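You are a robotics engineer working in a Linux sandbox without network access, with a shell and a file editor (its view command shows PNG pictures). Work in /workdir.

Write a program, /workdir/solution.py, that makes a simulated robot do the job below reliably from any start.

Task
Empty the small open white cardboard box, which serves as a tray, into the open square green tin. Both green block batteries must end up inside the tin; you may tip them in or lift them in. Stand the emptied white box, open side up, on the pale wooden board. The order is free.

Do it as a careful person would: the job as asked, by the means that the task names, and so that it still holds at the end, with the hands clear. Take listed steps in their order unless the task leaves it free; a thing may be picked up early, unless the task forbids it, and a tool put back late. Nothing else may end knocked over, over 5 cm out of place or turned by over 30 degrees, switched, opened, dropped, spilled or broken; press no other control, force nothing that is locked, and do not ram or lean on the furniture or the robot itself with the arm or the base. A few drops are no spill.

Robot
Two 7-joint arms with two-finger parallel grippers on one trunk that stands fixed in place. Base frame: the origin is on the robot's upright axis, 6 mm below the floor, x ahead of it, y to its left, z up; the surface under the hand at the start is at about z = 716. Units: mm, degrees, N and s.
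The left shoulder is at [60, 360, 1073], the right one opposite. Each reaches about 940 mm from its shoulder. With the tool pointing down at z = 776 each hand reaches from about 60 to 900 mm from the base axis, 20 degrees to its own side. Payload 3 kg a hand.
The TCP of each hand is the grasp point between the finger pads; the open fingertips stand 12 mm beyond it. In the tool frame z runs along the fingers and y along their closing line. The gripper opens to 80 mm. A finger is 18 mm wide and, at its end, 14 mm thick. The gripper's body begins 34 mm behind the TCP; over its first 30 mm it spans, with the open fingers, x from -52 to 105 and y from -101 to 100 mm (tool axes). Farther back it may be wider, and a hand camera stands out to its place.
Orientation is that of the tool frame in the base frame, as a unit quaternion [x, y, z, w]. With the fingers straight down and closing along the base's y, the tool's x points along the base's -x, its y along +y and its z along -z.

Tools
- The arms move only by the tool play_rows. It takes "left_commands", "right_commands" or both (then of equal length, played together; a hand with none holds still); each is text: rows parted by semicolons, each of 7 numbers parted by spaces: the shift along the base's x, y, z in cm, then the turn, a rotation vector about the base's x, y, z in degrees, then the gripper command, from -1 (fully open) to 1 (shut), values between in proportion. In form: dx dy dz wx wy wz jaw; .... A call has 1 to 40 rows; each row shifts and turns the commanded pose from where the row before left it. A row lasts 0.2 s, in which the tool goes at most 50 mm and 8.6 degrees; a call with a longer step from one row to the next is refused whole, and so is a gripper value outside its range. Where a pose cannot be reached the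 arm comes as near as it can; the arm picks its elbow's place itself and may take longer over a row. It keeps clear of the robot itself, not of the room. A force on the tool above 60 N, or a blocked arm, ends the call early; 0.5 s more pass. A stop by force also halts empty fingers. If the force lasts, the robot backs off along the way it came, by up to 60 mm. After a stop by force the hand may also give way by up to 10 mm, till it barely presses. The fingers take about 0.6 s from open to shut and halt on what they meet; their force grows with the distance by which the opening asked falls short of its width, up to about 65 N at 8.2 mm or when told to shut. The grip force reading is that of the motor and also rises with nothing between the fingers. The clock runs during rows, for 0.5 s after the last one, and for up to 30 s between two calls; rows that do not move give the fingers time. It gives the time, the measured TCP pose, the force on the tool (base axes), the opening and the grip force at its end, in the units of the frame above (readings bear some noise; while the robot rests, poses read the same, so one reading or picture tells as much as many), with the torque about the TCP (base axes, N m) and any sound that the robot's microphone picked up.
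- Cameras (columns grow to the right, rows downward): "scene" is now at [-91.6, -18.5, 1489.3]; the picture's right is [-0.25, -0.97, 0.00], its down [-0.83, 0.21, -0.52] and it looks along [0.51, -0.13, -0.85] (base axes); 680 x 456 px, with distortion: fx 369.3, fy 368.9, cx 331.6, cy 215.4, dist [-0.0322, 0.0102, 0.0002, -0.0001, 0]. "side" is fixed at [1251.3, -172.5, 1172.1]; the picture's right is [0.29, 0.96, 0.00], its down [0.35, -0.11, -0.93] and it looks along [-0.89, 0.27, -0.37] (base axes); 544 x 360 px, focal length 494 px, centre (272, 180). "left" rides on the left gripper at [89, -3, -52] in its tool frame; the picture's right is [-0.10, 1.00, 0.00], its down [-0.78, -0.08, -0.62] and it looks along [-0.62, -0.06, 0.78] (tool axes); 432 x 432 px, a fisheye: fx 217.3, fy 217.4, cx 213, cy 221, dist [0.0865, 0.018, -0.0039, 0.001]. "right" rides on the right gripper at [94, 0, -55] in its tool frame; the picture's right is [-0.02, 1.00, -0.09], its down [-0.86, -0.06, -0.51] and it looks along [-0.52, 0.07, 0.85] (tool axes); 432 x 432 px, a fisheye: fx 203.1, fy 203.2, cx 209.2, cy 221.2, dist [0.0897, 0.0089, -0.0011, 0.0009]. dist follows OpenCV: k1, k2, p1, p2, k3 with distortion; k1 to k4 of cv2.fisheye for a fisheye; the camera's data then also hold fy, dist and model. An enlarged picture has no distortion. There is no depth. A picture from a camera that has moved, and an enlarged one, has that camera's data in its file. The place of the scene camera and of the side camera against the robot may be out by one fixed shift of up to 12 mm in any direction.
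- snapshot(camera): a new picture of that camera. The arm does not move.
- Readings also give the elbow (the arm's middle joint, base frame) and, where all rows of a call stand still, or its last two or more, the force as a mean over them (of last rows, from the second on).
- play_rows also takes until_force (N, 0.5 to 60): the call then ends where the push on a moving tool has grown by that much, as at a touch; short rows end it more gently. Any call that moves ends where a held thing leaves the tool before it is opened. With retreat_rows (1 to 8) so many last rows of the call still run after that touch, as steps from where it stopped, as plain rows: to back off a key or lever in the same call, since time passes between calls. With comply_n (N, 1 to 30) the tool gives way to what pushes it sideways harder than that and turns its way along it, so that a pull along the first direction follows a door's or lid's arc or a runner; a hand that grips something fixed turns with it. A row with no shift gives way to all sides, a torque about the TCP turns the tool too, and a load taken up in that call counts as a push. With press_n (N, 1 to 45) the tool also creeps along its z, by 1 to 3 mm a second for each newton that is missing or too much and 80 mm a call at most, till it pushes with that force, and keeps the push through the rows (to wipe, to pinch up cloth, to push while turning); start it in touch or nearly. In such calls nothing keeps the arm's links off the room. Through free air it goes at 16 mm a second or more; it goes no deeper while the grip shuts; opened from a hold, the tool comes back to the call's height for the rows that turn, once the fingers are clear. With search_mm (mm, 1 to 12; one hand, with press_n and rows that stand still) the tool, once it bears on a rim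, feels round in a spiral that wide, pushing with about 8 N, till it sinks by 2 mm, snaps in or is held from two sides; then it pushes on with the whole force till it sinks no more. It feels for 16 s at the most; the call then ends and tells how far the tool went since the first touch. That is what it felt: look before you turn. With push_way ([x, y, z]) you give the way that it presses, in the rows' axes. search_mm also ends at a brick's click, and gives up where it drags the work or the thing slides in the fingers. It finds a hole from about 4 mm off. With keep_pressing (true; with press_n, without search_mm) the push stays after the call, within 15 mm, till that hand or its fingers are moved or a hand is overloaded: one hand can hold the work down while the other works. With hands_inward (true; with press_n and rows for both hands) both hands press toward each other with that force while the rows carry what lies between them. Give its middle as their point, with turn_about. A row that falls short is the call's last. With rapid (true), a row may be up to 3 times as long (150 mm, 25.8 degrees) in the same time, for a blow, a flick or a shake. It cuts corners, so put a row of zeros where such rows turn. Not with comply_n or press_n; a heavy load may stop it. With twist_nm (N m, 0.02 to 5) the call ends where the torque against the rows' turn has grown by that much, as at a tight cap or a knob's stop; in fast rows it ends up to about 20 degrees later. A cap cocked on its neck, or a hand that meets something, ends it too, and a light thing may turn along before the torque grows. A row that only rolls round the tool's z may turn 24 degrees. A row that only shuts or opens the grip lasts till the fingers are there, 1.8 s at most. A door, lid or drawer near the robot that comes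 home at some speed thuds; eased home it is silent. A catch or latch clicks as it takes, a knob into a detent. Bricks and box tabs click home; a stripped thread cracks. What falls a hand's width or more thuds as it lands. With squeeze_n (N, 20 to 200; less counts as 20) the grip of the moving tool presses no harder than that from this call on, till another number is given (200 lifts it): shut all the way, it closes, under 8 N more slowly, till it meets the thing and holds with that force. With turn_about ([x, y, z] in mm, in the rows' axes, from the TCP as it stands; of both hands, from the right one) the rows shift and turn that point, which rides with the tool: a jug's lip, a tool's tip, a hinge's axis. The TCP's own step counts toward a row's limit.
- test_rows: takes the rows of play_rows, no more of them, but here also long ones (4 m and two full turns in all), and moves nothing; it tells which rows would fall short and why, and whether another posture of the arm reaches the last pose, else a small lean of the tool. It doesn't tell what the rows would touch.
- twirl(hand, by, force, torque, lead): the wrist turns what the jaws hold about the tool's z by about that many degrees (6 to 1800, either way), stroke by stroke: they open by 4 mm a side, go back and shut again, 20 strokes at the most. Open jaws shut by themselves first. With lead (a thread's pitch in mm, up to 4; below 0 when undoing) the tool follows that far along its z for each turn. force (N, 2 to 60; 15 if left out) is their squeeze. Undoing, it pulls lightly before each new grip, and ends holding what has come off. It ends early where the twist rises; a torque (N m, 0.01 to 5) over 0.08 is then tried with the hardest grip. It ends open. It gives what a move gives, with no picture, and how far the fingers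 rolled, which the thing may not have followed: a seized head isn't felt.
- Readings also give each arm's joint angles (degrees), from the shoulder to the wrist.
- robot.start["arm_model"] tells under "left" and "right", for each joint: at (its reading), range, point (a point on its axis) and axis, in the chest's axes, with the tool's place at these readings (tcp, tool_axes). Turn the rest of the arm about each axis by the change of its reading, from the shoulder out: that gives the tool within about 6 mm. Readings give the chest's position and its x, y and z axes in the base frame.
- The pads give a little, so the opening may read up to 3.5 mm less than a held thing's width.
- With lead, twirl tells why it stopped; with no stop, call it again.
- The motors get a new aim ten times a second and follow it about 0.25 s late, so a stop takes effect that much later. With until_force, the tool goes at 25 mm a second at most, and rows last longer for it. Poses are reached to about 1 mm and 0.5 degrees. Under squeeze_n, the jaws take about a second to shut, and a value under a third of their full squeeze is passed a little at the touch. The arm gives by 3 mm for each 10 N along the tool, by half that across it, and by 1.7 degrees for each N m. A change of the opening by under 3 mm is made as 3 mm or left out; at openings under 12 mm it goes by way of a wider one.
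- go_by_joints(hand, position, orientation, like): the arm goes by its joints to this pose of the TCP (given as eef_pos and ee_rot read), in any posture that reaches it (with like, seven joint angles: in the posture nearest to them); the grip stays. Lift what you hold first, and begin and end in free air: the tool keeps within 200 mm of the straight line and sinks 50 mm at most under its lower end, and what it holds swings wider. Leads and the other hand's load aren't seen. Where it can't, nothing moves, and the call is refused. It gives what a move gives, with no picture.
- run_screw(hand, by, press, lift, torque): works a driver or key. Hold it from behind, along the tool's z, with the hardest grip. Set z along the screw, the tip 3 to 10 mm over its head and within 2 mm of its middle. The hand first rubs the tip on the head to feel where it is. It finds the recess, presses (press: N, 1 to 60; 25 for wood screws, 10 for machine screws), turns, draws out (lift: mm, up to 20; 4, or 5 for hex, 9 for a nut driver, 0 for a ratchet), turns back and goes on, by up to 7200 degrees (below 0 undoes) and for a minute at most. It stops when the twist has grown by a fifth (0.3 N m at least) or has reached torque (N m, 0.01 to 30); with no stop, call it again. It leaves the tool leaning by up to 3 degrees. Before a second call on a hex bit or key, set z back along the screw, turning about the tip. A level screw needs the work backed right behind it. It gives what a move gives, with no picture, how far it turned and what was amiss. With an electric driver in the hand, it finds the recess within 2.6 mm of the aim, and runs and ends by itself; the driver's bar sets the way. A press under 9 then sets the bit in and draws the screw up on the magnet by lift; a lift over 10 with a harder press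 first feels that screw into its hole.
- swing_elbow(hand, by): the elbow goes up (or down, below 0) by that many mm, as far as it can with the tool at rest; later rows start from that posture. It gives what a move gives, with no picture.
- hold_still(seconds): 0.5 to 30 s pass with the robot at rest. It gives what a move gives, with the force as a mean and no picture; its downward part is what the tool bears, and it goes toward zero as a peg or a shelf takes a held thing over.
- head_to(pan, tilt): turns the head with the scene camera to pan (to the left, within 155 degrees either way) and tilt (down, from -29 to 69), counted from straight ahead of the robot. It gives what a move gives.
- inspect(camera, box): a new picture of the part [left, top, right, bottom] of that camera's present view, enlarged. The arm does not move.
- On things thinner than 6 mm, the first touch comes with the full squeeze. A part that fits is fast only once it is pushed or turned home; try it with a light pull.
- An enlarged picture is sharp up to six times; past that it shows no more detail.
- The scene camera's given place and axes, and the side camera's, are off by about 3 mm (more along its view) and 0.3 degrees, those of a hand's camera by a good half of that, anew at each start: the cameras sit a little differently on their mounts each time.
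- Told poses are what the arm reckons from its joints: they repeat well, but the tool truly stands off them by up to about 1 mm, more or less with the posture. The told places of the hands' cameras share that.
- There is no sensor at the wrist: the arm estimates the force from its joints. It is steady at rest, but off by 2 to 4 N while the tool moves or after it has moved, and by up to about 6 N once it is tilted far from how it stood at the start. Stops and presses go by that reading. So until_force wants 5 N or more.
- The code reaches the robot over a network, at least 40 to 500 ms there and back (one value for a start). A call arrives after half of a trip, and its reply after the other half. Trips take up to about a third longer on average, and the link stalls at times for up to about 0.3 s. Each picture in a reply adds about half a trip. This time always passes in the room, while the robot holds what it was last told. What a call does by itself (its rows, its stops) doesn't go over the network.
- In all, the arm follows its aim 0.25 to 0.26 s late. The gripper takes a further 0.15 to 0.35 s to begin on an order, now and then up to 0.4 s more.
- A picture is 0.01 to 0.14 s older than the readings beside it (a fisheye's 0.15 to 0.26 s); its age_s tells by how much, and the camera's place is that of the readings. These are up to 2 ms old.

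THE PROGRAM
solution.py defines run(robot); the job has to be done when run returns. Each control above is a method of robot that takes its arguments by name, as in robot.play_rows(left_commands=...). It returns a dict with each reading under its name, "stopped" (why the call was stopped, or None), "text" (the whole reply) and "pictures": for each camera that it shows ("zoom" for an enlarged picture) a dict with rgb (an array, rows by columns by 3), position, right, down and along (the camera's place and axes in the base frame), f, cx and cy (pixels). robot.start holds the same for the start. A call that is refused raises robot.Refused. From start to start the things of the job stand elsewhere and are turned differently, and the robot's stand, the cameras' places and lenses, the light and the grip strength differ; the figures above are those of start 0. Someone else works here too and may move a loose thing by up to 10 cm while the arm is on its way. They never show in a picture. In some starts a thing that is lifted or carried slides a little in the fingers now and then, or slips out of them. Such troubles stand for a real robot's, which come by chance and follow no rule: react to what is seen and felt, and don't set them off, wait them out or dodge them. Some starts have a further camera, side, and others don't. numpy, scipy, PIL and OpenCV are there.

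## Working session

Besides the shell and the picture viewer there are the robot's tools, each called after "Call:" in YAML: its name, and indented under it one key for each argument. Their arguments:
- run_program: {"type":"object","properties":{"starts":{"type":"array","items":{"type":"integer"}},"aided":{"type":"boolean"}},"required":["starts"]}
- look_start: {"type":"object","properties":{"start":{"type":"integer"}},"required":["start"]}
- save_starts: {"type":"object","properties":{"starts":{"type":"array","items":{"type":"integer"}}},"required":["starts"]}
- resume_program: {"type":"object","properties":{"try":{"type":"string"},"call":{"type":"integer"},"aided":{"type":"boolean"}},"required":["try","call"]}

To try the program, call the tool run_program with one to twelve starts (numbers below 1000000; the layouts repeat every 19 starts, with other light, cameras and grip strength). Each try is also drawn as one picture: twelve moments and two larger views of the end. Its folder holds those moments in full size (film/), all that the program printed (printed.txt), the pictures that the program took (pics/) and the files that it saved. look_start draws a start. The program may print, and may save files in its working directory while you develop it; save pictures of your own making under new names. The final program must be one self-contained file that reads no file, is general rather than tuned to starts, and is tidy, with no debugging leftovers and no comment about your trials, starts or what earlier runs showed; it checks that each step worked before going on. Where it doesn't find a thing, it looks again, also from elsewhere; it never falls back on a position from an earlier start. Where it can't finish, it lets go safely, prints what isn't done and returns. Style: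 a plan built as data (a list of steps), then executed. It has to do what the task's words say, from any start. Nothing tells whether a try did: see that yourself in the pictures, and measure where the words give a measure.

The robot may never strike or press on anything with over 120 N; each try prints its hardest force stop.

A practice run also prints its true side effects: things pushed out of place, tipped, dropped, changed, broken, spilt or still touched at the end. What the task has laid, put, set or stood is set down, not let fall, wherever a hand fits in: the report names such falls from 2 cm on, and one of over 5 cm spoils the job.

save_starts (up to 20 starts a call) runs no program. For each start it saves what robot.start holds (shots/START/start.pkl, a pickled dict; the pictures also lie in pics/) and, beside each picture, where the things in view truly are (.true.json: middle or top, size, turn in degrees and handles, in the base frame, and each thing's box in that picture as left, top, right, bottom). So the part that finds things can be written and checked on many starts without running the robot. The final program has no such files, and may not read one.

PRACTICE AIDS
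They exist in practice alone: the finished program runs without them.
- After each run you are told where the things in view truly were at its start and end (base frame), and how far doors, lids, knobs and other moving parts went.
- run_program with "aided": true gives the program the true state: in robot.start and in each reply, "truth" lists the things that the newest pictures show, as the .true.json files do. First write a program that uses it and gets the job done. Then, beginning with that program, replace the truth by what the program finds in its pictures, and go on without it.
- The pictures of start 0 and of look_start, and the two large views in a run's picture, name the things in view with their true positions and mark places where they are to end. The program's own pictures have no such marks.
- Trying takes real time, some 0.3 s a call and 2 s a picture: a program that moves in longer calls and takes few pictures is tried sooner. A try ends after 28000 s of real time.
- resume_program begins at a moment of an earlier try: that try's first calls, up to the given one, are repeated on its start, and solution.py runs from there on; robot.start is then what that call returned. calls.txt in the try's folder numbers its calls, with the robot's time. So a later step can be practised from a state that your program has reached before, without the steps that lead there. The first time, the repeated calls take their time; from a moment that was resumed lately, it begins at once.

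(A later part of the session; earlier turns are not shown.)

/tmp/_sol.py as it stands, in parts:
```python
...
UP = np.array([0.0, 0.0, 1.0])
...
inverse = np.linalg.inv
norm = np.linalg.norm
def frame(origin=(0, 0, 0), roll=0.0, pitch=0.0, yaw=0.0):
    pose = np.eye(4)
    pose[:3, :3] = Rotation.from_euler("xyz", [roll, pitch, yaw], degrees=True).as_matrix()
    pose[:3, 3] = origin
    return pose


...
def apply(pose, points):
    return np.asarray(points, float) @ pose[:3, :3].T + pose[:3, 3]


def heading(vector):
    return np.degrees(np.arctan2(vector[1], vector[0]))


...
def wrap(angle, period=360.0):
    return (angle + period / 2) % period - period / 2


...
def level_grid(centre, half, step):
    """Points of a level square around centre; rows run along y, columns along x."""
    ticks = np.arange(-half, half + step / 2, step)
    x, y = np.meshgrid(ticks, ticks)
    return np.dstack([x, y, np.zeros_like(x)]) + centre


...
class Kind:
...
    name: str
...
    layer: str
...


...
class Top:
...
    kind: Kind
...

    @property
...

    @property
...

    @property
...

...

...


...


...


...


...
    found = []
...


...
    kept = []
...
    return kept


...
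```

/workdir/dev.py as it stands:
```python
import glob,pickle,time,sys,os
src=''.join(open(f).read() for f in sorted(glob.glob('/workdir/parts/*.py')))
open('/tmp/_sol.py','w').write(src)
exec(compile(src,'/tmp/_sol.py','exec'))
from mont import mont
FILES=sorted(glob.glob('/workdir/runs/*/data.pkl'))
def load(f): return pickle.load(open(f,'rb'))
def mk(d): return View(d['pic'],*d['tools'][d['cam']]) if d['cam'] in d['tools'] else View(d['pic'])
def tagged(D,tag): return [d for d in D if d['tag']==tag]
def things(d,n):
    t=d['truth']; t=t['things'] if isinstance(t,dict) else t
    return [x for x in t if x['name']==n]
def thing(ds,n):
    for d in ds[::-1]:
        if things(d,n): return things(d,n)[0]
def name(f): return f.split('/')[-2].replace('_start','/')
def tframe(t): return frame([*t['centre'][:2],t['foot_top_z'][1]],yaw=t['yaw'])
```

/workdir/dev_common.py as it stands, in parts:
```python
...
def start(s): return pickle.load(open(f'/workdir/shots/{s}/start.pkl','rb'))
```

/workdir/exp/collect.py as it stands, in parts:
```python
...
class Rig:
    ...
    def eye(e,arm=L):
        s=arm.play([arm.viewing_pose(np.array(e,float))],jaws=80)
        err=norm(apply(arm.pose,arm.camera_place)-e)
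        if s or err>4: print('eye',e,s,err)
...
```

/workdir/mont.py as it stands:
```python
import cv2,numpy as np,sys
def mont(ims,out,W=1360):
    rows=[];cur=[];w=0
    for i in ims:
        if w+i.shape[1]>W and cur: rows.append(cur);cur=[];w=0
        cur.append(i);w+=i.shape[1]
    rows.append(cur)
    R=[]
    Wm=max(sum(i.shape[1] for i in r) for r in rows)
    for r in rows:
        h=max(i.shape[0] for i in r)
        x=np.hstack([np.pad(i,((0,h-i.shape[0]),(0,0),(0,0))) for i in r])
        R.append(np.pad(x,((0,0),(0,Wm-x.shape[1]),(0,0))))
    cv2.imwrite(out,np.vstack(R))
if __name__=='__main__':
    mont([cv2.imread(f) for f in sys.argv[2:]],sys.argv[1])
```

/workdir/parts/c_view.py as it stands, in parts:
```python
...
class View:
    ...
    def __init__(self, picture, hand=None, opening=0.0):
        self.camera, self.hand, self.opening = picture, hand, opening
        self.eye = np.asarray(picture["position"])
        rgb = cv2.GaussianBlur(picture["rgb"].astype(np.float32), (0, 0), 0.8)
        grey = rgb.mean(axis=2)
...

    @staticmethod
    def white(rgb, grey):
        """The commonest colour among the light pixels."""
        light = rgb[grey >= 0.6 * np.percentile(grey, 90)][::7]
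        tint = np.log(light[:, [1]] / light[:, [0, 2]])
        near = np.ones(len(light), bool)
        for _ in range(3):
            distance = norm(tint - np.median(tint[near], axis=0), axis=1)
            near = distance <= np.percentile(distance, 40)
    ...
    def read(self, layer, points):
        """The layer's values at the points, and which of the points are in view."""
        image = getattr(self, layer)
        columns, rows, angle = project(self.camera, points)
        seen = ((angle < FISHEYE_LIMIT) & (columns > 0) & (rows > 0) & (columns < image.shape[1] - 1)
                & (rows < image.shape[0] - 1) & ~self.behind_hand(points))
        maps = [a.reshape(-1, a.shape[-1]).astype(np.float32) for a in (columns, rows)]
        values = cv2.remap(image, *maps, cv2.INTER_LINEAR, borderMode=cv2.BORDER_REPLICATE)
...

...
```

View /tmp/m.png

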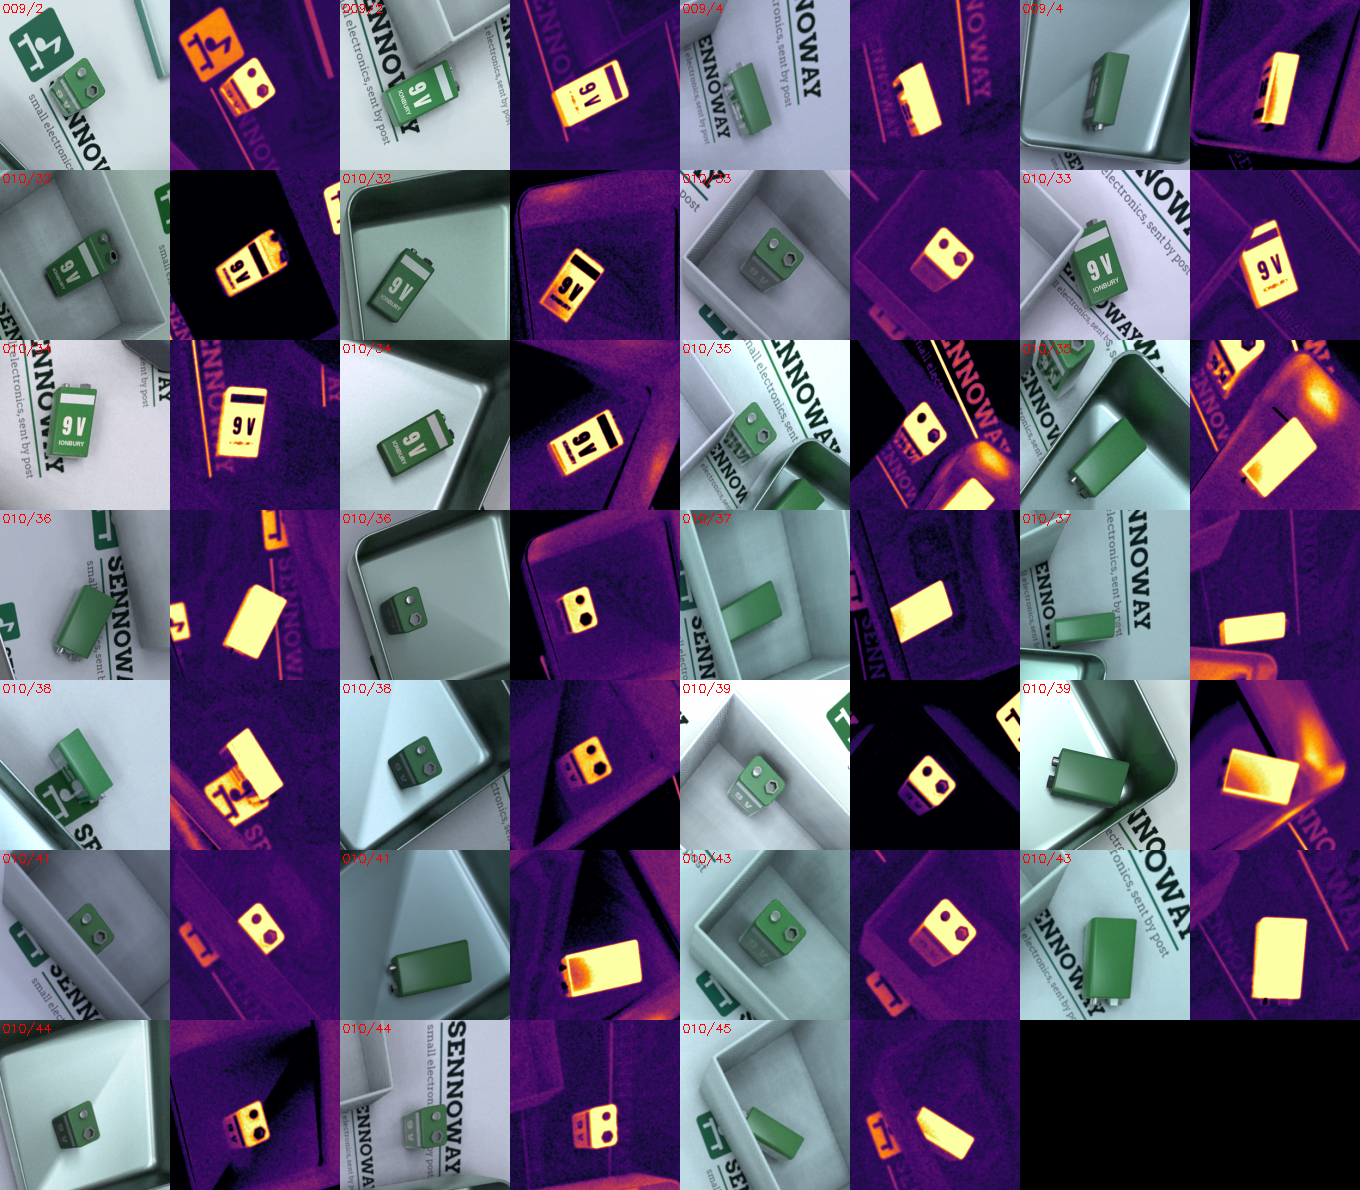

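```bash
cd /workdir && python3 - <<'EOF'
s=open('parts/c_view.py').read()
old=s[s.index('        self.shade = np.log(grey + 25)'):s.index('    @staticmethod')]
new='''        self.dark = -np.log(grey + 25)
        rgb = cv2.GaussianBlur(rgb, (0, 0), 0.7) + 6
        red, green, blue = (rgb / self.white(rgb, grey)).transpose(2, 0, 1)
        self.green = green - np.maximum(red, blue)
        self.wood = np.clip(np.log(red / blue), 0.1, 0.45)

'''
s=s.replace(old,new)
s=s.replace("return values.reshape(seen.shape + image.shape[2:]), seen","return values.reshape(seen.shape), seen")
open('parts/c_view.py','w').write(s)
EOF
cat > parts/d_find.py <<'EOF'

# ---------------------------------------------------------------- finding things

@dataclass(frozen=True)
class Kind:
    """How a thing's top looks: ranges of its measures, and the layer that rises across its edge."""
    name: str
    length: tuple
    width: tuple
    height: tuple
    layer: str
    contrast: float
    corner: float


BOX = Kind("box", (105, 150), (62, 92), (52, 76), "dark", 0.10, 5)
TIN = Kind("tin", (105, 170), (105, 170), (40, 66), "dark", 0.25, 16)
BOARD = Kind("board", (135, 190), (100, 145), (15, 26), "wood", 0.10, 5)

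OUTWARD = np.array([[1.0, 0, 0], [0, 1.0, 0], [-1.0, 0, 0], [0, -1.0, 0]])


@dataclass
class Top:
    """The rim of a container or the top face of a solid; x runs along its length."""
    kind: Kind
    pose: np.ndarray
    size: np.ndarray
    score: float = 0.0

    @property
    def centre(self):
        return self.pose[:3, 3]

    @property
    def z(self):
        return self.pose[2, 3]

    @property
    def yaw(self):
        return heading(self.pose[:3, 0])

    def outside_by(self, points):
        """How far the points lie outside the outline, seen from above; negative inside."""
        return (np.abs(apply(inverse(self.pose), points)[..., :2]) - self.size / 2).max(axis=-1)

    def outline(self, count=14):
        """Points along each of the four sides, short of the corners."""
        half = np.append(self.size / 2, 0)
        along = np.roll(OUTWARD, 1, axis=0) * (half - self.kind.corner)
        return apply(self.pose, (OUTWARD * half)[:, None] + along[:, None] * np.linspace(-1, 1, count)[:, None])


def table_height(views, centre, lowest, highest):
    """The height of the level plane on which the views agree best."""
    def agreement(z):
        grid = level_grid([*centre[:2], z], 350, 4)
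        details = []
        for view in views:
            values, seen = view.read("dark", grid)
            details.append(np.tanh(5 * (values - cv2.GaussianBlur(values, (0, 0), 4))) * seen)
        return sum((a * b).sum() for a, b in itertools.combinations(details, 2))
    rough = max(np.arange(lowest, highest, 6), key=agreement)
    return max(rough + np.arange(-5, 5.1, 0.5), key=agreement)


def edge_field(views, kind, grid):
    """The slope of the kind's layer over a level grid: strong where all views show the same edge."""
    total, count = 0, 0
    for view in views:
        values, seen = view.read(kind.layer, grid)
        slope = np.dstack([cv2.Sobel(values, cv2.CV_32F, *order, scale=0.25) for order in ((1, 0), (0, 1))])
        total = total + slope * (seen / np.hypot(norm(slope, axis=2), kind.contrast))[..., None]
        count = count + seen
    return (total / np.maximum(count, min(len(views), 2))[..., None]).astype(np.float32)


def facing_edges(slope, gaps, span, step):
    """For each cell, the best pair of facing edges to its left and right: their strength and their gap."""
    lines = np.maximum(cv2.blur(slope, (1, int(span / step) | 1)), 0)
    halves = np.arange(round(gaps[0] / 2 / step), round(gaps[1] / 2 / step) + 1)
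    pairs = np.array([np.roll(lines, half, axis=1) for half in halves])
    lines = np.maximum(cv2.blur(-slope, (1, int(span / step) | 1)), 0)
    pairs *= np.array([np.roll(lines, -half, axis=1) for half in halves])
    return pairs, 2 * step * halves


def rectangles(views, kind, centre, half, step, count):
    """The likeliest places of a kind's top within half mm of centre, a point of the ground it stands on."""
    found = []
    for height in np.arange(kind.height[0] + step / 2, kind.height[1], 2 * step):
        middle = centre + UP * height
        slopes = edge_field(views, kind, level_grid(middle, half, step))
        cells = slopes.shape[0]
        for yaw in range(0, 90 if kind.length == kind.width else 180, 5):
            turning = cv2.getRotationMatrix2D(((cells - 1) / 2,) * 2, yaw, 1)
            turned = cv2.transform(cv2.warpAffine(slopes, turning, (cells, cells)), turning[:, :2])
            ends, lengths = facing_edges(turned[..., 0], kind.length, kind.width[0] - kind.corner, step)
            sides, widths = facing_edges(turned[..., 1].T, kind.width, kind.length[0] - kind.corner, step)
            score = ends.max(axis=0) * sides.max(axis=0).T
            for row, column in np.argwhere((score == cv2.dilate(score, np.ones((9, 9)))) & (score > 0.2 ** 4)):
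                pose = frame(middle, yaw=yaw) @ frame(step * (np.array([column, row, 0]) - [(cells - 1) / 2] * np.array([1, 1, 0])))
                size = np.array([lengths[ends[:, row, column].argmax()], widths[sides[:, column, row].argmax()]], float)
                found.append(Top(kind, pose, size, score[row, column] ** 0.25))
    return apart(found)[:count]


def apart(tops):
    """The tops by falling score, without those that lie on a better one."""
    kept = []
    for top in sorted(tops, key=lambda top: -top.score):
        if all(norm((top.centre - other.centre)[:2]) > other.size.min() / 2 for other in kept):
            kept.append(top)
    return kept

EOF
cat > t1.py <<'EOF'
from dev import *
N={'box':'inner box','tin':'biscuit tin','board':'pine board'}
for f in FILES:
    D=load(f)
    for tag in('survey','mess'):
        ds=tagged(D,tag); V=[mk(d) for d in ds]
        t=time.time(); z0=V[0].eye[2]
        z=table_height(V,np.array([650,0,0]),z0-520,z0-270); tz=thing(ds,'biscuit tin')['foot_top_z'][0]
        out='%s %s dz %.1f (%.1fs)'%(name(f),tag[:4],z-tz,time.time()-t)
        for K in(BOX,TIN,BOARD):
            t=time.time(); R=rectangles(V,K,np.array([650,-20,z]),450,3,4); T=thing(ds,N[K.name]) or thing(D,N[K.name]); P=tframe(T)
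            ok=[norm((r.centre-P[:3,3])[:2])<15 for r in R]
            out+=' | %s %s %s %.1fs'%(K.name,' '.join('%s%.2f'%('*' if o else '',r.score) for r,o in zip(R[:3],ok)),np.round(R[0].centre-P[:3,3]).astype(int),time.time()-t)
        print(out,flush=True)
EOF
python3 t1.py
```

```text
009/2 surv dz 4.7 (0.4s) | box *0.81 0.68 0.55 [ 1 -1  4] 1.1s | tin 0.56 *0.53 0.41 [ 350 -247   -6] 0.7s | board *0.82 [2 1 2] 0.5s
009/2 mess dz 2.2 (0.4s) | box 0.61 0.54 *0.51 [ 101 -394    2] 0.9s | tin *0.52 0.52 0.35 [2 2 4] 0.7s | board *0.82 [2 1 0] 0.4s
009/4 surv dz -0.6 (0.4s) | box *0.82 0.50 0.49 [ 4  2 -2] 0.9s | tin *0.50 0.43 0.42 [1 3 0] 0.7s | board *0.77 [ 4  4 -3] 0.5s
009/4 mess dz 2.2 (0.4s) | box *0.58 0.49 0.48 [-1  8  1] 0.8s | tin *0.43 0.39 0.30 [ 1 -7 -3] 0.6s | board *0.80 [4 4 0] 0.4s
010/32 surv dz -1.4 (0.4s) | box *0.85 0.59 0.57 [ 1  1 -1] 0.9s | tin *0.52 0.50 0.37 [ -1  -2 -13] 0.6s | board *0.76 [ 1  0 -4] 0.3s
010/32 mess dz 0.4 (0.4s) | box *0.76 0.59 0.56 [ 3  4 -5] 1.0s | tin *0.54 0.50 0.34 [ -2  -3 -11] 0.6s | board *0.81 [ 4  2 -2] 0.4s
010/33 surv dz -3.0 (0.4s) | box *0.84 0.59 0.56 [ 4  0 -4] 1.1s | tin *0.59 0.51 0.39 [ 2  2 -2] 0.7s | board *0.81 [ 3  1 -8] 0.5s
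010/33 mess dz -2.2 (0.4s) | box *0.73 0.60 0.57 [ 4  1 -4] 1.1s | tin *0.58 0.52 0.35 [ 2  2 -1] 0.7s | board *0.80 [ 3  1 -7] 0.5s
010/34 surv dz -0.8 (0.4s) | box *0.78 0.58 0.44 [ 6  3 -5] 1.0s | tin 0.51 *0.39 0.37 [ 159 -292   -9] 0.7s | board *0.75 [ 5  1 -2] 0.5s
010/34 mess dz 0.2 (0.4s) | box 0.57 *0.50 0.44 [  24 -385   -4] 1.0s | tin 0.42 *0.40 0.27 [ 167 -283   -8] 0.7s | board *0.76 [ 7  0 -1] 0.4s
010/35 surv dz 2.6 (0.4s) | box *0.84 0.65 0.52 [ 3 -2 -4] 1.1s | tin 0.52 *0.52 0.46 [ 210 -313  -11] 0.7s | board *0.71 [ 3  0 -2] 0.4s
010/35 mess dz 2.9 (0.4s) | box 0.64 *0.59 0.59 [  67 -427    8] 0.9s | tin 0.54 *0.51 0.42 [ 204 -310  -11] 0.5s | board *0.70 [ 3  0 -2] 0.3s
010/36 surv dz 0.4 (0.4s) | box *0.82 0.58 0.50 [ 2  2 -5] 1.0s | tin *0.53 0.47 0.35 [0 3 2] 0.7s | board *0.78 [ 2  7 -1] 0.4s
010/36 mess dz 0.3 (0.4s) | box 0.62 *0.52 0.52 [  27 -376   -5] 0.9s | tin 0.57 *0.54 0.33 [ 221 -307   -4] 0.7s | board *0.81 [ 3  4 -1] 0.4s
010/37 surv dz 2.2 (0.4s) | box *0.77 0.60 0.59 [ 3 -2 -4] 0.9s | tin 0.46 0.37 *0.35 [ 179 -323    3] 0.7s | board *0.72 [8 0 0] 0.4s
010/37 mess dz 0.0 (0.4s) | box *0.68 0.59 0.57 [ 2 -3  0] 0.9s | tin 0.51 0.33 *0.32 [ 179 -328   -6] 0.6s | board *0.83 [ 2 -3 -2] 0.4s
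010/38 surv dz -3.9 (0.4s) | box *0.77 0.55 0.47 [ 2  2 -3] 1.0s | tin 0.46 *0.39 0.31 [ 280 -275   -7] 0.6s | board *0.81 [ 2  2 -5] 0.4s
010/38 mess dz 0.7 (0.4s) | box 0.57 0.48 0.45 [  94 -376    1] 1.0s | tin 0.44 *0.39 0.29 [ 274 -274   -3] 0.7s | board *0.75 [ 4  4 -1] 0.5s
010/39 surv dz 0.7 (0.4s) | box *0.81 0.64 0.64 [ 1  3 -7] 1.1s | tin *0.64 0.54 0.43 [0 2 0] 0.7s | board *0.80 [ 2  2 -4] 0.5s
010/39 mess dz -0.5 (0.4s) | box *0.71 0.62 0.58 [-1  1 -2] 1.0s | tin *0.59 0.52 0.34 [ 1  2 -1] 0.5s | board *0.75 [ 3  1 -5] 0.4s
010/41 surv dz -1.0 (0.4s) | box *0.83 0.62 0.60 [ 2 -1 -2] 1.1s | tin 0.53 *0.52 0.46 [ 225 -347  -18] 0.7s | board *0.78 [-1  0 -6] 0.5s
010/41 mess dz -1.3 (0.4s) | box *0.66 0.62 0.62 [ 1 -1 -2] 1.1s | tin 0.55 *0.54 0.39 [ 229 -352  -13] 0.7s | board *0.79 [-1  0 -6] 0.4s
010/43 surv dz 2.3 (0.4s) | box *0.72 0.64 0.52 [-3 -5  0] 1.1s | tin 0.57 *0.48 0.36 [ 396 -273  -13] 0.7s | board *0.78 [ 0  3 -3] 0.4s
010/43 mess dz 2.7 (0.4s) | box 0.63 *0.59 0.51 [ 110 -438    0] 1.2s | tin 0.57 *0.49 0.32 [ 403 -276  -13] 0.6s | board *0.75 [ 0  3 -3] 0.4s
010/44 surv dz -0.7 (0.4s) | box *0.79 0.53 0.50 [-4  1 -2] 1.0s | tin *0.51 0.47 0.38 [ -1  -2 -12] 0.7s | board *0.84 [-2  5 -3] 0.4s
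010/44 mess dz -1.3 (0.4s) | box 0.59 0.48 0.47 [  60 -399   -9] 1.0s | tin *0.54 0.49 0.33 [ -2  -2 -13] 0.7s | board *0.84 [-2  5 -4] 0.4s
010/45 surv dz 2.2 (0.4s) | box *0.84 0.60 0.52 [ 2  3 -3] 1.0s | tin *0.54 0.44 0.35 [ 3  2 -2] 0.7s | board *0.72 [3 3 0] 0.4s
010/45 mess dz -0.7 (0.4s) | box *0.77 0.56 0.50 [ 5  4 -6] 1.0s | tin *0.51 0.41 0.33 [3 6 1] 0.5s | board *0.75 [ 2  1 -3] 0.4s
```

```bash
cd /workdir && cat > t0.py <<'EOF'
from dev import *
ims=[]
for f in (FILES[8],FILES[12]):
    D=load(f); ds=tagged(D,'mess')
    ims+=[cv2.resize(d['pic']['rgb'][...,::-1],(340,340)) for d in ds]
    P=tframe(thing(ds,'inner box'))
    for d in ds:
        v,s=mk(d).read('dark',level_grid(P[:3,3],170,1)[:340,:340])
        a=cv2.cvtColor(np.clip(np.exp(-v)-25,0,255).astype(np.uint8),cv2.COLOR_GRAY2BGR); a[~s,2]=160
        ims.append(a)
mont(ims,'/tmp/m.png')
EOF
python3 t0.py
```

```text
(no output)
```

View /tmp/m.png

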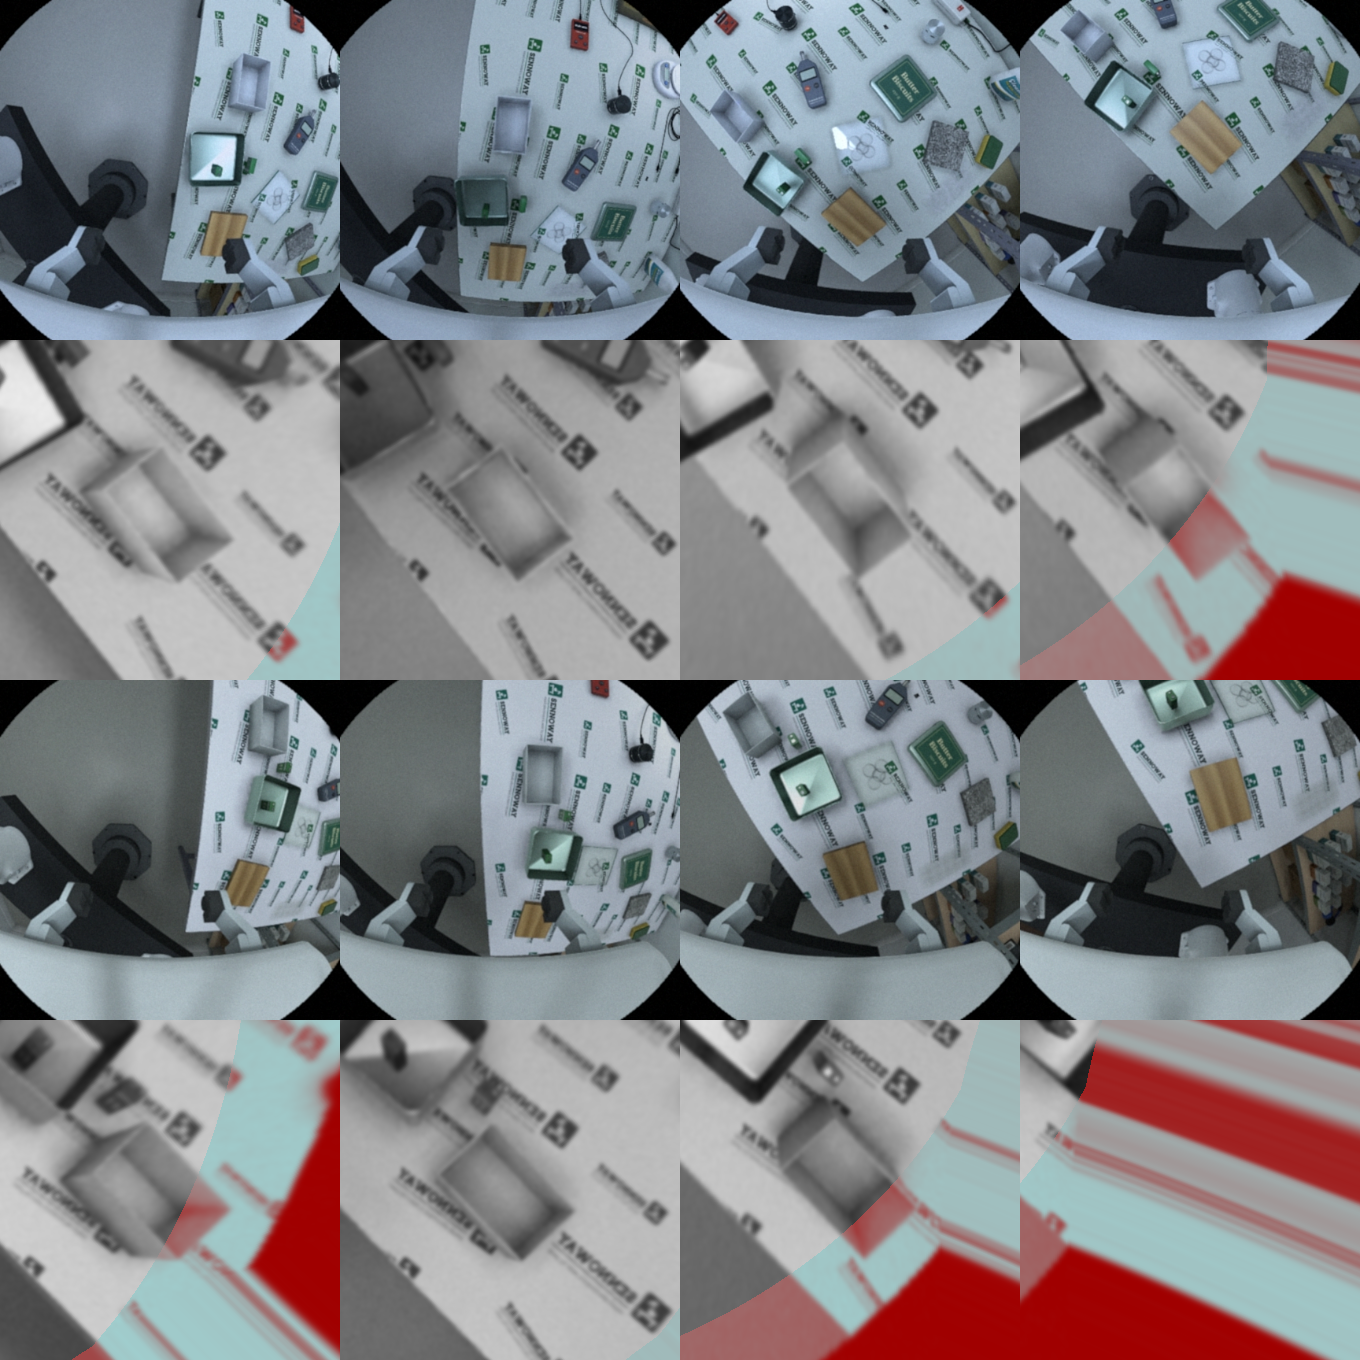

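```bash
cd /workdir && cat > parts/d_find.py <<'EOF'

# ---------------------------------------------------------------- finding things

@dataclass(frozen=True)
class Kind:
    """How a thing's top looks: the ranges of its measures and the picture layer that shows its edge.

    Across a solid's edge that layer rises inward. A container's walls hang from its rim toward the
    spot under the camera, so across a rim it rises that way.
    """
    name: str
    length: tuple
    width: tuple
    height: tuple
    layer: str
    contrast: float
    corner: float
    hollow: bool = False


BOX = Kind("box", (108, 152), (66, 94), (52, 76), "dark", 0.10, 5, hollow=True)
TIN = Kind("tin", (108, 170), (108, 170), (40, 66), "dark", 0.25, 16, hollow=True)
BOARD = Kind("board", (135, 190), (100, 145), (15, 26), "wood", 0.10, 5)

OUTWARD = np.array([[1.0, 0, 0], [0, 1.0, 0], [-1.0, 0, 0], [0, -1.0, 0]])


@dataclass
class Top:
    """The rim of a container or the top face of a solid; x runs along its length."""
    kind: Kind
    pose: np.ndarray
    size: np.ndarray
    score: float = 0.0

    @property
    def centre(self):
        return self.pose[:3, 3]

    @property
    def z(self):
        return self.pose[2, 3]

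    @property
    def yaw(self):
        return heading(self.pose[:3, 0])

    def outside_by(self, points):
        """How far the points lie outside the outline, seen from above; negative inside."""
        return (np.abs(apply(inverse(self.pose), points)[..., :2]) - self.size / 2).max(axis=-1)

    def outline(self, count=14):
        """Points along each of the four sides, short of the corners."""
        half = np.append(self.size / 2, 0)
        along = np.roll(OUTWARD, 1, axis=0) * (half - self.kind.corner)
        return apply(self.pose, (OUTWARD * half)[:, None] + along[:, None] * np.linspace(-1, 1, count)[:, None])


def table_height(views, centre, lowest, highest):
    """The height of the level plane on which the views agree best."""
    def agreement(z):
        grid = level_grid([*centre[:2], z], 350, 4)
        details = []
        for view in views:
            values, seen = view.read("dark", grid)
            details.append(np.tanh(5 * (values - cv2.GaussianBlur(values, (0, 0), 4))) * seen)
        return sum((a * b).sum() for a, b in itertools.combinations(details, 2))
    rough = max(np.arange(lowest, highest, 6), key=agreement)
    return max(rough + np.arange(-5, 5.1, 0.5), key=agreement)


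def edge_field(views, kind, grid):
    """Edges over a level grid as complex slopes, strong where all views show them.

    A rim's slope changes its sign from view to view, so it is squared.
    """
    total, count = 0, 0
    for view in views:
        values, seen = view.read(kind.layer, grid)
        slope = (cv2.Sobel(values, cv2.CV_32F, 1, 0) + 1j * cv2.Sobel(values, cv2.CV_32F, 0, 1)) / 4
        slope /= np.hypot(np.abs(slope), kind.contrast)
        if kind.hollow:
            to_eye = (view.eye - grid) @ [1, 1j, 0]
            slope *= slope * ((slope * to_eye.conj()).real > -20 * np.abs(slope))
        total, count = total + slope * seen, count + seen
    return total / np.maximum(count, min(len(views), 2))


def facing_edges(edges, sign, gaps, span, step):
    """For each gap and cell, the product of the strengths of straight edges to its left and right."""
    lines = cv2.blur(edges, (1, int(span / step) | 1))
    left, right = np.maximum(lines, 0), np.maximum(sign * lines, 0)
    halves = np.arange(round(gaps[0] / 2 / step), round(gaps[1] / 2 / step) + 1)
    return np.array([np.roll(left, half, 1) * np.roll(right, -half, 1) for half in halves]), 2 * step * halves


def rectangles(views, kind, centre, half, step):
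    """Likely places of a kind's top within half mm of centre, a point of the ground that it stands on."""
    found = []
    for height in np.arange(kind.height[0] + step / 2, kind.height[1], 1.5 * step):
        middle = centre + UP * height
        edges = edge_field(views, kind, level_grid(middle, half, step))
        hub = (len(edges) - 1) / 2
        for yaw in range(0, 90 if kind.length == kind.width else 180, 5):
            turned = edges * np.exp(-1j * np.radians(yaw) * (2 if kind.hollow else 1))
            turned = cv2.warpAffine(np.dstack([turned.real, turned.imag]).astype(np.float32),
                                    cv2.getRotationMatrix2D((hub, hub), yaw, 1), edges.shape)
            across, sign = (-turned[..., 0], 1) if kind.hollow else (turned[..., 1], -1)
            ends, lengths = facing_edges(turned[..., 0], sign, kind.length, kind.width[0] - kind.corner, step)
            sides, widths = facing_edges(across.T, sign, kind.width, kind.length[0] - kind.corner, step)
            score = (ends.max(axis=0) * sides.max(axis=0).T) ** 0.25
            for row, column in np.argwhere((score == cv2.dilate(score, np.ones((15, 15)))) & (score > 0.25)):
                pose = frame(middle, yaw=yaw) @ frame((step * (column - hub), step * (row - hub), 0))
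                size = lengths[ends[:, row, column].argmax()], widths[sides[:, column, row].argmax()]
                found.append(Top(kind, pose, np.array(size, float), score[row, column]))
    return apart(found)


def apart(tops):
    """The tops by falling score, without those that lie on a better one."""
    kept = []
    for top in sorted(tops, key=lambda top: -top.score):
        if all(norm((top.centre - other.centre)[:2]) > 0.7 * other.size.min() for other in kept):
            kept.append(top)
    return kept

EOF
sed -i 's/450,3,4)/450,3)/' t1.py; python3 t1.py
```

```text
009/2 surv dz 4.7 (0.4s) | box *0.50 0.42 0.41 [ 1 -1 -2] 0.7s | tin *0.54 0.33 [ 2  2 -1] 0.6s | board *0.82 [2 1 2] 0.4s
009/2 mess dz 2.2 (0.4s) | box *0.53 0.44 0.38 [ 2  1 -4] 0.8s | tin *0.52 0.33 [2 2 1] 0.7s | board *0.82 [2 1 0] 0.5s
009/4 surv dz -0.6 (0.4s) | box *0.53 0.47 0.26 [ 3  2 -8] 0.9s | tin *0.53 [ 1  3 -6] 0.7s | board *0.77 [ 4  4 -3] 0.5s
009/4 mess dz 2.2 (0.4s) | box *0.52 0.42 0.30 [ 1  2 -5] 0.8s | tin *0.53 [3 2 1] 0.7s | board *0.80 [4 4 0] 0.5s
010/32 surv dz -1.4 (0.4s) | box *0.47 0.37 0.35 [ 1  1 -7] 0.8s | tin *0.54 0.29 [ 0  2 -4] 0.7s | board *0.76 [ 1  0 -4] 0.5s
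010/32 mess dz 0.4 (0.4s) | box *0.51 0.39 0.37 [ 1  2 -5] 0.8s | tin *0.55 0.26 [ 2  2 -2] 0.7s | board *0.81 [ 4  2 -2] 0.5s
010/33 surv dz -3.0 (0.4s) | box *0.52 0.44 0.38 [  1   7 -16] 0.8s | tin *0.53 [ 0  0 -6] 0.7s | board *0.81 [ 3  1 -8] 0.5s
010/33 mess dz -2.2 (0.4s) | box *0.53 0.44 0.39 [ 2 -1 -7] 0.8s | tin *0.52 [ 0  0 -5] 0.7s | board *0.80 [ 3  1 -7] 0.5s
010/34 surv dz -0.8 (0.4s) | box *0.50 0.46 0.38 [ 3  1 -5] 0.8s | tin *0.57 [ 4  1 -5] 0.7s | board *0.75 [ 5  1 -2] 0.5s
010/34 mess dz 0.2 (0.4s) | box *0.53 0.41 0.30 [ 4  0 -4] 0.8s | tin *0.57 [ 3  1 -4] 0.6s | board *0.76 [ 7  0 -1] 0.6s
010/35 surv dz 2.6 (0.4s) | box *0.55 0.47 0.44 [ -1   2 -10] 0.9s | tin *0.63 0.31 [ 2 -2 -6] 0.7s | board *0.71 [ 3  0 -2] 0.6s
010/35 mess dz 2.9 (0.4s) | box *0.56 0.51 0.47 [ -2   3 -10] 0.9s | tin *0.60 0.30 [ 1 -1 -6] 0.7s | board *0.70 [ 3  0 -2] 0.5s
010/36 surv dz 0.4 (0.4s) | box *0.47 0.35 0.30 [ 0  0 -5] 0.9s | tin *0.45 [ 2  1 -4] 0.7s | board *0.78 [ 2  7 -1] 0.5s
010/36 mess dz 0.3 (0.4s) | box *0.50 0.36 0.34 [-1  1 -5] 0.8s | tin *0.44 [2 1 0] 0.7s | board *0.81 [ 3  4 -1] 0.5s
010/37 surv dz 2.2 (0.4s) | box *0.49 0.36 0.34 [ 1 -3 -4] 0.8s | tin *0.51 [ 0 -3 -3] 0.7s | board *0.72 [8 0 0] 0.5s
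010/37 mess dz 0.0 (0.4s) | box *0.46 0.34 0.32 [ 2 -3 -6] 0.8s | tin *0.52 [-2 -3 -6] 0.7s | board *0.83 [ 2 -3 -2] 0.5s
010/38 surv dz -3.9 (0.4s) | box *0.46 0.35 0.32 [ 2  2 -9] 0.8s | tin *0.55 [ 2  2 -7] 0.7s | board *0.81 [ 2  2 -5] 0.5s
010/38 mess dz 0.7 (0.4s) | box *0.42 0.35 0.31 [-1  2 -5] 0.8s | tin *0.56 [ 0  3 -3] 0.7s | board *0.75 [ 4  4 -1] 0.5s
010/39 surv dz 0.7 (0.4s) | box *0.57 0.46 0.35 [-3 -1 -4] 0.9s | tin *0.63 [ 0  2 -9] 0.7s | board *0.80 [ 2  2 -4] 0.5s
010/39 mess dz -0.5 (0.4s) | box *0.58 0.47 0.38 [ -1   1 -10] 0.8s | tin *0.62 [-1  1 -6] 0.6s | board *0.75 [ 3  1 -5] 0.5s
010/41 surv dz -1.0 (0.4s) | box *0.63 0.43 0.43 [ 2 -1 -9] 0.9s | tin *0.54 0.29 0.26 [ 2 -2 -5] 0.7s | board *0.78 [-1  0 -6] 0.5s
010/41 mess dz -1.3 (0.4s) | box *0.64 0.46 0.43 [ 1 -1 -9] 0.9s | tin *0.52 0.29 [ 0 -4 -5] 0.7s | board *0.79 [-1  0 -6] 0.5s
010/43 surv dz 2.3 (0.4s) | box 0.52 0.46 *0.44 [-245 -166  -12] 0.9s | tin *0.63 0.32 [-1  1 -4] 0.7s | board *0.78 [ 0  3 -3] 0.5s
010/43 mess dz 2.7 (0.4s) | box 0.55 0.47 *0.44 [-247 -168  -12] 0.9s | tin *0.64 0.34 [ 0  1 -4] 0.7s | board *0.75 [ 0  3 -3] 0.5s
010/44 surv dz -0.7 (0.4s) | box *0.48 0.43 0.27 [-4  1 -8] 0.9s | tin *0.48 [-3  1  1] 0.7s | board *0.84 [-2  5 -3] 0.5s
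010/44 mess dz -1.3 (0.4s) | box 0.51 *0.44 0.29 [ -90 -185   -9] 0.8s | tin *0.48 [-4  1 -4] 0.7s | board *0.84 [-2  5 -4] 0.5s
010/45 surv dz 2.2 (0.4s) | box *0.47 0.40 0.31 [-2 -2  1] 0.8s | tin *0.61 [ 3  2 -4] 0.7s | board *0.72 [3 3 0] 0.5s
010/45 mess dz -0.7 (0.5s) | box *0.50 0.42 0.28 [ 3  2 -6] 0.9s | tin *0.58 [ 3  2 -2] 0.7s | board *0.75 [ 2  1 -3] 0.5s
```

```bash
cd /workdir && python3 - <<'EOF'
s=open('parts/d_find.py').read()
s=s.replace('''    hollow: bool = False
''','''    wall: float = 0.0

    @property
    def hollow(self):
        return self.wall > 0
''').replace('0.10, 5, hollow=True)','0.10, 5, wall=2.5)').replace('16, hollow=True)','16, wall=1.0)')
s+='''
def edge_points(view, top, reach):
    """The points of the top's plane, up to reach mm from its outline, where the view shows its edge.

    Also gives the edges' strengths from 0 to 1, and how far inside the outer outline they belong.
    """
    kind, outline = top.kind, top.outline()
    outward = (OUTWARD @ top.pose[:3, :3].T)[:, None]
    from_outside = kind.hollow & (((view.eye - outline) * outward).sum(axis=2) > 12)
    offsets = np.arange(-reach - 1, reach + 1.1, 0.25)
    inset = np.where(from_outside, 0, kind.wall)
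    points = outline[:, :, None] + outward[:, :, None] * (offsets - inset[..., None])[..., None]
    readings = [view.read(kind.layer, points + shift * np.roll(outward, 1, axis=0)[:, None]) for shift in (-1, 0, 1)]
    values, seen = np.mean(readings, axis=0)
    rise = (values[..., 8:] - values[..., :-8] + values[..., 6:-2] - values[..., 2:-6]) / 1.5
    rise = np.maximum(rise * np.where(from_outside, 1, -1)[..., None], 0)
    best = (np.sqrt(rise) * (1 - 0.5 * (offsets[4:-4] / reach) ** 2)).argmax(axis=2)
    side, spot = np.indices(best.shape)
    strength = rise[side, spot, best] / np.hypot(rise[side, spot, best], kind.contrast)
    return points[side, spot, best + 4], np.where(seen.min(axis=2) == 1, strength, np.nan), inset


def fit(views, top, free="x y z yaw length width", reaches=(7, 4, 2.5)):
    """Adjust the named measures of a top to the edges in the views; its score is the share that fits."""
    names = free.split()

    def changed(start, values):
        by = dict.fromkeys("x y z roll pitch yaw length width".split(), 0.0) | dict(zip(names, values))
        pose = start.pose @ frame((by["x"], by["y"], by["z"]), by["roll"], by["pitch"], by["yaw"])
        return replace(start, pose=pose, size=start.size + (by["length"], by["width"]))

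    def misses(values):
        trial = changed(top, values)
        eye, point = apply(inverse(trial.pose), eyes), apply(inverse(trial.pose), points)
        hit = eye + (point - eye) * eye[..., 2:] / (eye - point)[..., 2:]
        return (hit * OUTWARD[:, None]).sum(axis=-1) + insets - np.tile(trial.size / 2, 2)[:, None]

    eyes = np.array([view.eye for view in views])[:, None, None]
    for reach in reaches:
        points, strengths, insets = map(np.array, zip(*(edge_points(view, top, reach) for view in views)))
        weights = np.nan_to_num(strengths)
        values = least_squares(lambda values: np.append(misses(values) * weights, 0.05 * values),
                               np.zeros(len(names)), loss="cauchy", f_scale=reach / 6).x
        fitting = weights * (np.abs(misses(values)) < 1.5)
        top = changed(top, values)
    return replace(top, score=fitting.sum() / max(np.isfinite(strengths).sum(), 0.4 * fitting.size))

'''
open('parts/d_find.py','w').write(s)
EOF
cat > t2.py <<'EOF'
from dev import *
N={'box':'inner box','tin':'biscuit tin','board':'pine board'}
np.set_printoptions(suppress=True,linewidth=200,precision=1)
for K,tags in((BOX,('box','box2')),(TIN,('tin','tin2')),(BOARD,('board',))):
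  E=[]
  for f in FILES:
    D=load(f)
    for tag in tags:
        ds=tagged(D,tag); V=[mk(d) for d in ds]
        T=thing(ds,N[K.name]) or thing(D,N[K.name]); P=tframe(T)
        t=time.time()
        R=rectangles(V,K,np.array([*P[:2,3]+[5,-6],T['foot_top_z'][0]]),130,2)
        if not R: print(name(f),tag,'none'); continue
        r=fit(V,R[0]); sz=sorted(T['size'][:2])[::-1]
        e=np.r_[r.centre-P[:3,3],wrap(r.yaw-T['yaw'],90),r.size-sz]; E.append(e)
        print(name(f),tag,'%.2f %.2f'%(R[0].score,r.score),e,'%.1fs'%(time.time()-t))
  print(np.mean(E,0),np.std(E,0))
EOF
python3 t2.py
```

```text
009/2 box 0.76 0.89 [ 1.  -0.1  4.4  0.4 -0.2  0.5] 0.4s
009/2 box2 0.62 0.83 [ 0.2  0.5  7.4  0.2 -1.6 -0.3] 0.4s
009/4 box 0.73 0.93 [ 3.2  0.9 -0.7 -0.4  1.2  0.2] 0.4s
009/4 box2 0.61 0.88 [ 2.5  0.8  1.3 -0.5 -0.3 -0.3] 0.4s
010/32 box 0.73 0.95 [ 1.7 -0.1  0.  -0.   1.2  1.3] 0.4s
010/32 box2 0.69 0.94 [ 2.   0.3 -0.1  0.   1.7  1.3] 0.4s
010/33 box 0.76 0.96 [ 0.6 -2.3 -0.2  0.4 -0.2 -0.5] 0.4s
010/33 box2 0.69 0.95 [ 1.2 -1.1 -0.5 -0.4 -0.  -0.4] 0.4s
010/34 box 0.74 0.95 [ 3.2 -1.5  1.2  0.2  1.2  0.5] 0.4s
010/34 box2 0.63 0.94 [ 2.5 -1.8  1.1  0.2  1.3  0.6] 0.4s
010/35 box 0.73 0.91 [ 0.3 -2.8 -2.5  0.2  1.5  1.3] 0.4s
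010/35 box2 0.66 0.92 [ 1.2 -3.1 -0.7 -0.2  0.9  1.2] 0.4s
010/36 box 0.67 0.95 [ 1.3  0.  -3.4  0.1  1.8  1.3] 0.4s
010/36 box2 0.57 0.92 [ 1.2 -1.1 -4.3 -0.4  2.5  2. ] 0.4s
010/37 box 0.69 0.89 [-0.2 -1.8 -2.8  0.3  1.5  1.1] 0.4s
010/37 box2 0.67 0.93 [-0.9 -2.5 -2.8 -0.3  1.8  1.3] 0.4s
010/38 box 0.67 0.85 [ 1.1  2.  -1.5  0.2  1.   0.6] 0.4s
010/38 box2 0.53 0.89 [-0.6  2.8 -1.8  0.2  1.7  0.7] 0.4s
010/39 box 0.76 0.96 [-0.7  0.1 -2.6 -0.5 -0.   0.1] 0.4s
010/39 box2 0.71 0.95 [-0.8 -0.3 -2.  -0.3 -0.3 -0.1] 0.4s
010/41 box 0.75 0.94 [ 0.2 -2.1 -0.7 -0.3  0.3 -0.2] 0.4s
010/41 box2 0.68 0.93 [ 1.  -3.4 -2.6 -0.2  1.6  0.9] 0.4s
010/43 box 0.74 0.95 [1.6 0.8 0.5 0.1 1.8 1. ] 0.4s
010/43 box2 0.68 0.93 [ 1.5  0.6 -3.   0.2  3.7  2.4] 0.4s
010/44 box 0.77 0.93 [-1.4  1.9 -2.6 -0.2  0.1 -0.1] 0.4s
010/44 box2 0.63 0.90 [-1.5  1.4 -2.5 -0.6 -0.  -0. ] 0.4s
010/45 box 0.73 0.94 [ 2.3 -0.1 -2.2 -0.2  2.3  1. ] 0.4s
010/45 box2 0.63 0.92 [ 2.5  0.4  1.7  0.2 -0.1 -0.1] 0.4s
[ 0.9 -0.4 -0.8 -0.1  0.9  0.6] [1.3 1.6 2.5 0.3 1.1 0.8]
009/2 tin 0.66 0.90 [0.9 0.5 0.8 0.3 0.6 0. ] 0.3s
009/2 tin2 0.66 0.90 [ 0.5  0.6  4.1  0.3 -0.9 -1.3] 0.3s
009/4 tin 0.70 0.84 [ 2.6  1.  -3.9  0.2  0.1 -0.1] 0.3s
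009/4 tin2 0.65 0.84 [ 2.8  0.2 -3.2 -0.1 -0.1 -0.3] 0.3s
010/32 tin 0.63 0.90 [ 1.3  0.6  0.2 -0.2 -1.3 -1.6] 0.3s
010/32 tin2 0.61 0.90 [ 1.2  0.8  2.8 -0.3 -2.3 -2.5] 0.3s
010/33 tin 0.67 0.93 [ 0.6 -1.4 -2.   0.3 -2.5 -2.5] 0.3s
010/33 tin2 0.68 0.93 [ 1.2 -1.4 -3.5  0.4 -1.4 -1.5] 0.3s
010/34 tin 0.70 0.92 [ 2.8 -1.2 -0.2 -0.  -1.5 -1.5] 0.3s
010/34 tin2 0.75 0.92 [ 2.8 -1.9  0.1  0.2 -1.7 -1.7] 0.3s
010/35 tin 0.78 0.89 [ 0.5 -2.1 -0.1  0.6 -2.3 -2.3] 0.3s
010/35 tin2 0.66 0.88 [ 1.4 -2.7 -1.  -0.1 -1.7 -1.8] 0.3s
010/36 tin 0.54 0.70 [ 0.   2.3  5.9  0.2 -6.9 -9.4] 0.3s
010/36 tin2 0.55 0.87 [ 0.5  0.2 -4.3  0.2 -0.4  0.1] 0.3s
010/37 tin 0.66 0.75 [ -2.9  -0.6  12.5  -0.1 -10.3 -16.2] 0.3s
010/37 tin2 0.63 0.91 [-1.2 -1.6 -5.3  0.6 -0.1 -0.5] 0.3s
010/38 tin 0.69 0.93 [ 0.7  2.3  0.6  0.8 -3.  -2.6] 0.3s
010/38 tin2 0.73 0.93 [ 0.3  1.7 -1.3  0.7 -1.6 -1.5] 0.3s
010/39 tin 0.69 0.93 [-0.9  0.5 -3.3 -0.2 -2.2 -2.4] 0.3s
010/39 tin2 0.75 0.94 [-1.2  0.3 -3.3  0.2 -2.4 -2.5] 0.3s
010/41 tin 0.79 0.93 [ 0.5 -1.9 -1.6 -0.3 -2.1 -2.3] 0.3s
010/41 tin2 0.80 0.93 [ 0.1 -2.9 -4.2 -0.4 -0.2 -0.4] 0.3s
010/43 tin 0.74 0.94 [ 1.   1.1  1.6  0.1 -3.4 -3.6] 0.2s
010/43 tin2 0.76 0.94 [ 1.   0.7  0.7  0.4 -2.3 -2.7] 0.3s
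010/44 tin 0.67 0.83 [-0.8  1.5 -5.5 -0.6 -0.5 -0.6] 0.3s
010/44 tin2 0.72 0.88 [-1.8  1.6 -4.1 -0.6 -1.2 -1.4] 0.3s
010/45 tin 0.66 0.86 [ 3.2  0.6 -3.5  0.2  0.1 -0. ] 0.3s
010/45 tin2 0.65 0.84 [ 5.6  3.7 -4.2  0.1 -8.7  0.1] 0.3s
[ 0.8  0.1 -0.9  0.1 -2.1 -2.2] [1.7 1.6 3.8 0.4 2.5 3.2]
009/2 board 0.93 0.96 [ 0.2 -1.6  1.8  0.2  0.7  0.1] 0.2s
009/4 board 0.92 0.95 [ 2.8  0.1  0.8  0.1 -1.2 -1.2] 0.2s
010/32 board 0.90 0.95 [ 1.1 -0.1 -0.6  0.  -0.3  0.3] 0.2s
010/33 board 0.91 0.96 [ 0.  -1.9 -3.7 -0.  -0.4 -0.4] 0.2s
010/34 board 0.84 0.96 [ 3.1 -2.2 -0.2  0.6  0.4  0.2] 0.2s
010/35 board 0.90 0.96 [-0.3 -3.9 -0.9 -0.1 -1.3 -0.9] 0.2s
010/36 board 0.85 0.96 [-0.1 -0.1 -2.1  0.2 -0.2  0.3] 0.2s
010/37 board 0.91 0.95 [-0.7 -3.5 -0.  -0.4 -1.  -1.1] 0.2s
010/38 board 0.81 0.95 [ 0.8  0.5 -4.1  0.1  3.3  1.4] 0.2s
010/39 board 0.86 0.94 [-0.4 -0.2 -3.3  0.3 -1.4 -0.7] 0.2s
010/41 board 0.81 0.96 [-0.7 -1.8 -3.3 -0.5  0.5  0.8] 0.2s
010/43 board 0.90 0.96 [ 0.2 -0.1 -3.4  0.2  1.7  0.8] 0.2s
010/44 board 0.91 0.95 [-0.9  1.3 -3.2 -0.5 -1.  -0.4] 0.2s
010/45 board 0.84 0.95 [ 1.8 -0.3  0.4 -0.3 -1.  -1.1] 0.2s
[ 0.5 -1.  -1.5  0.  -0.1 -0.1] [1.2 1.5 1.9 0.3 1.3 0.8]
```

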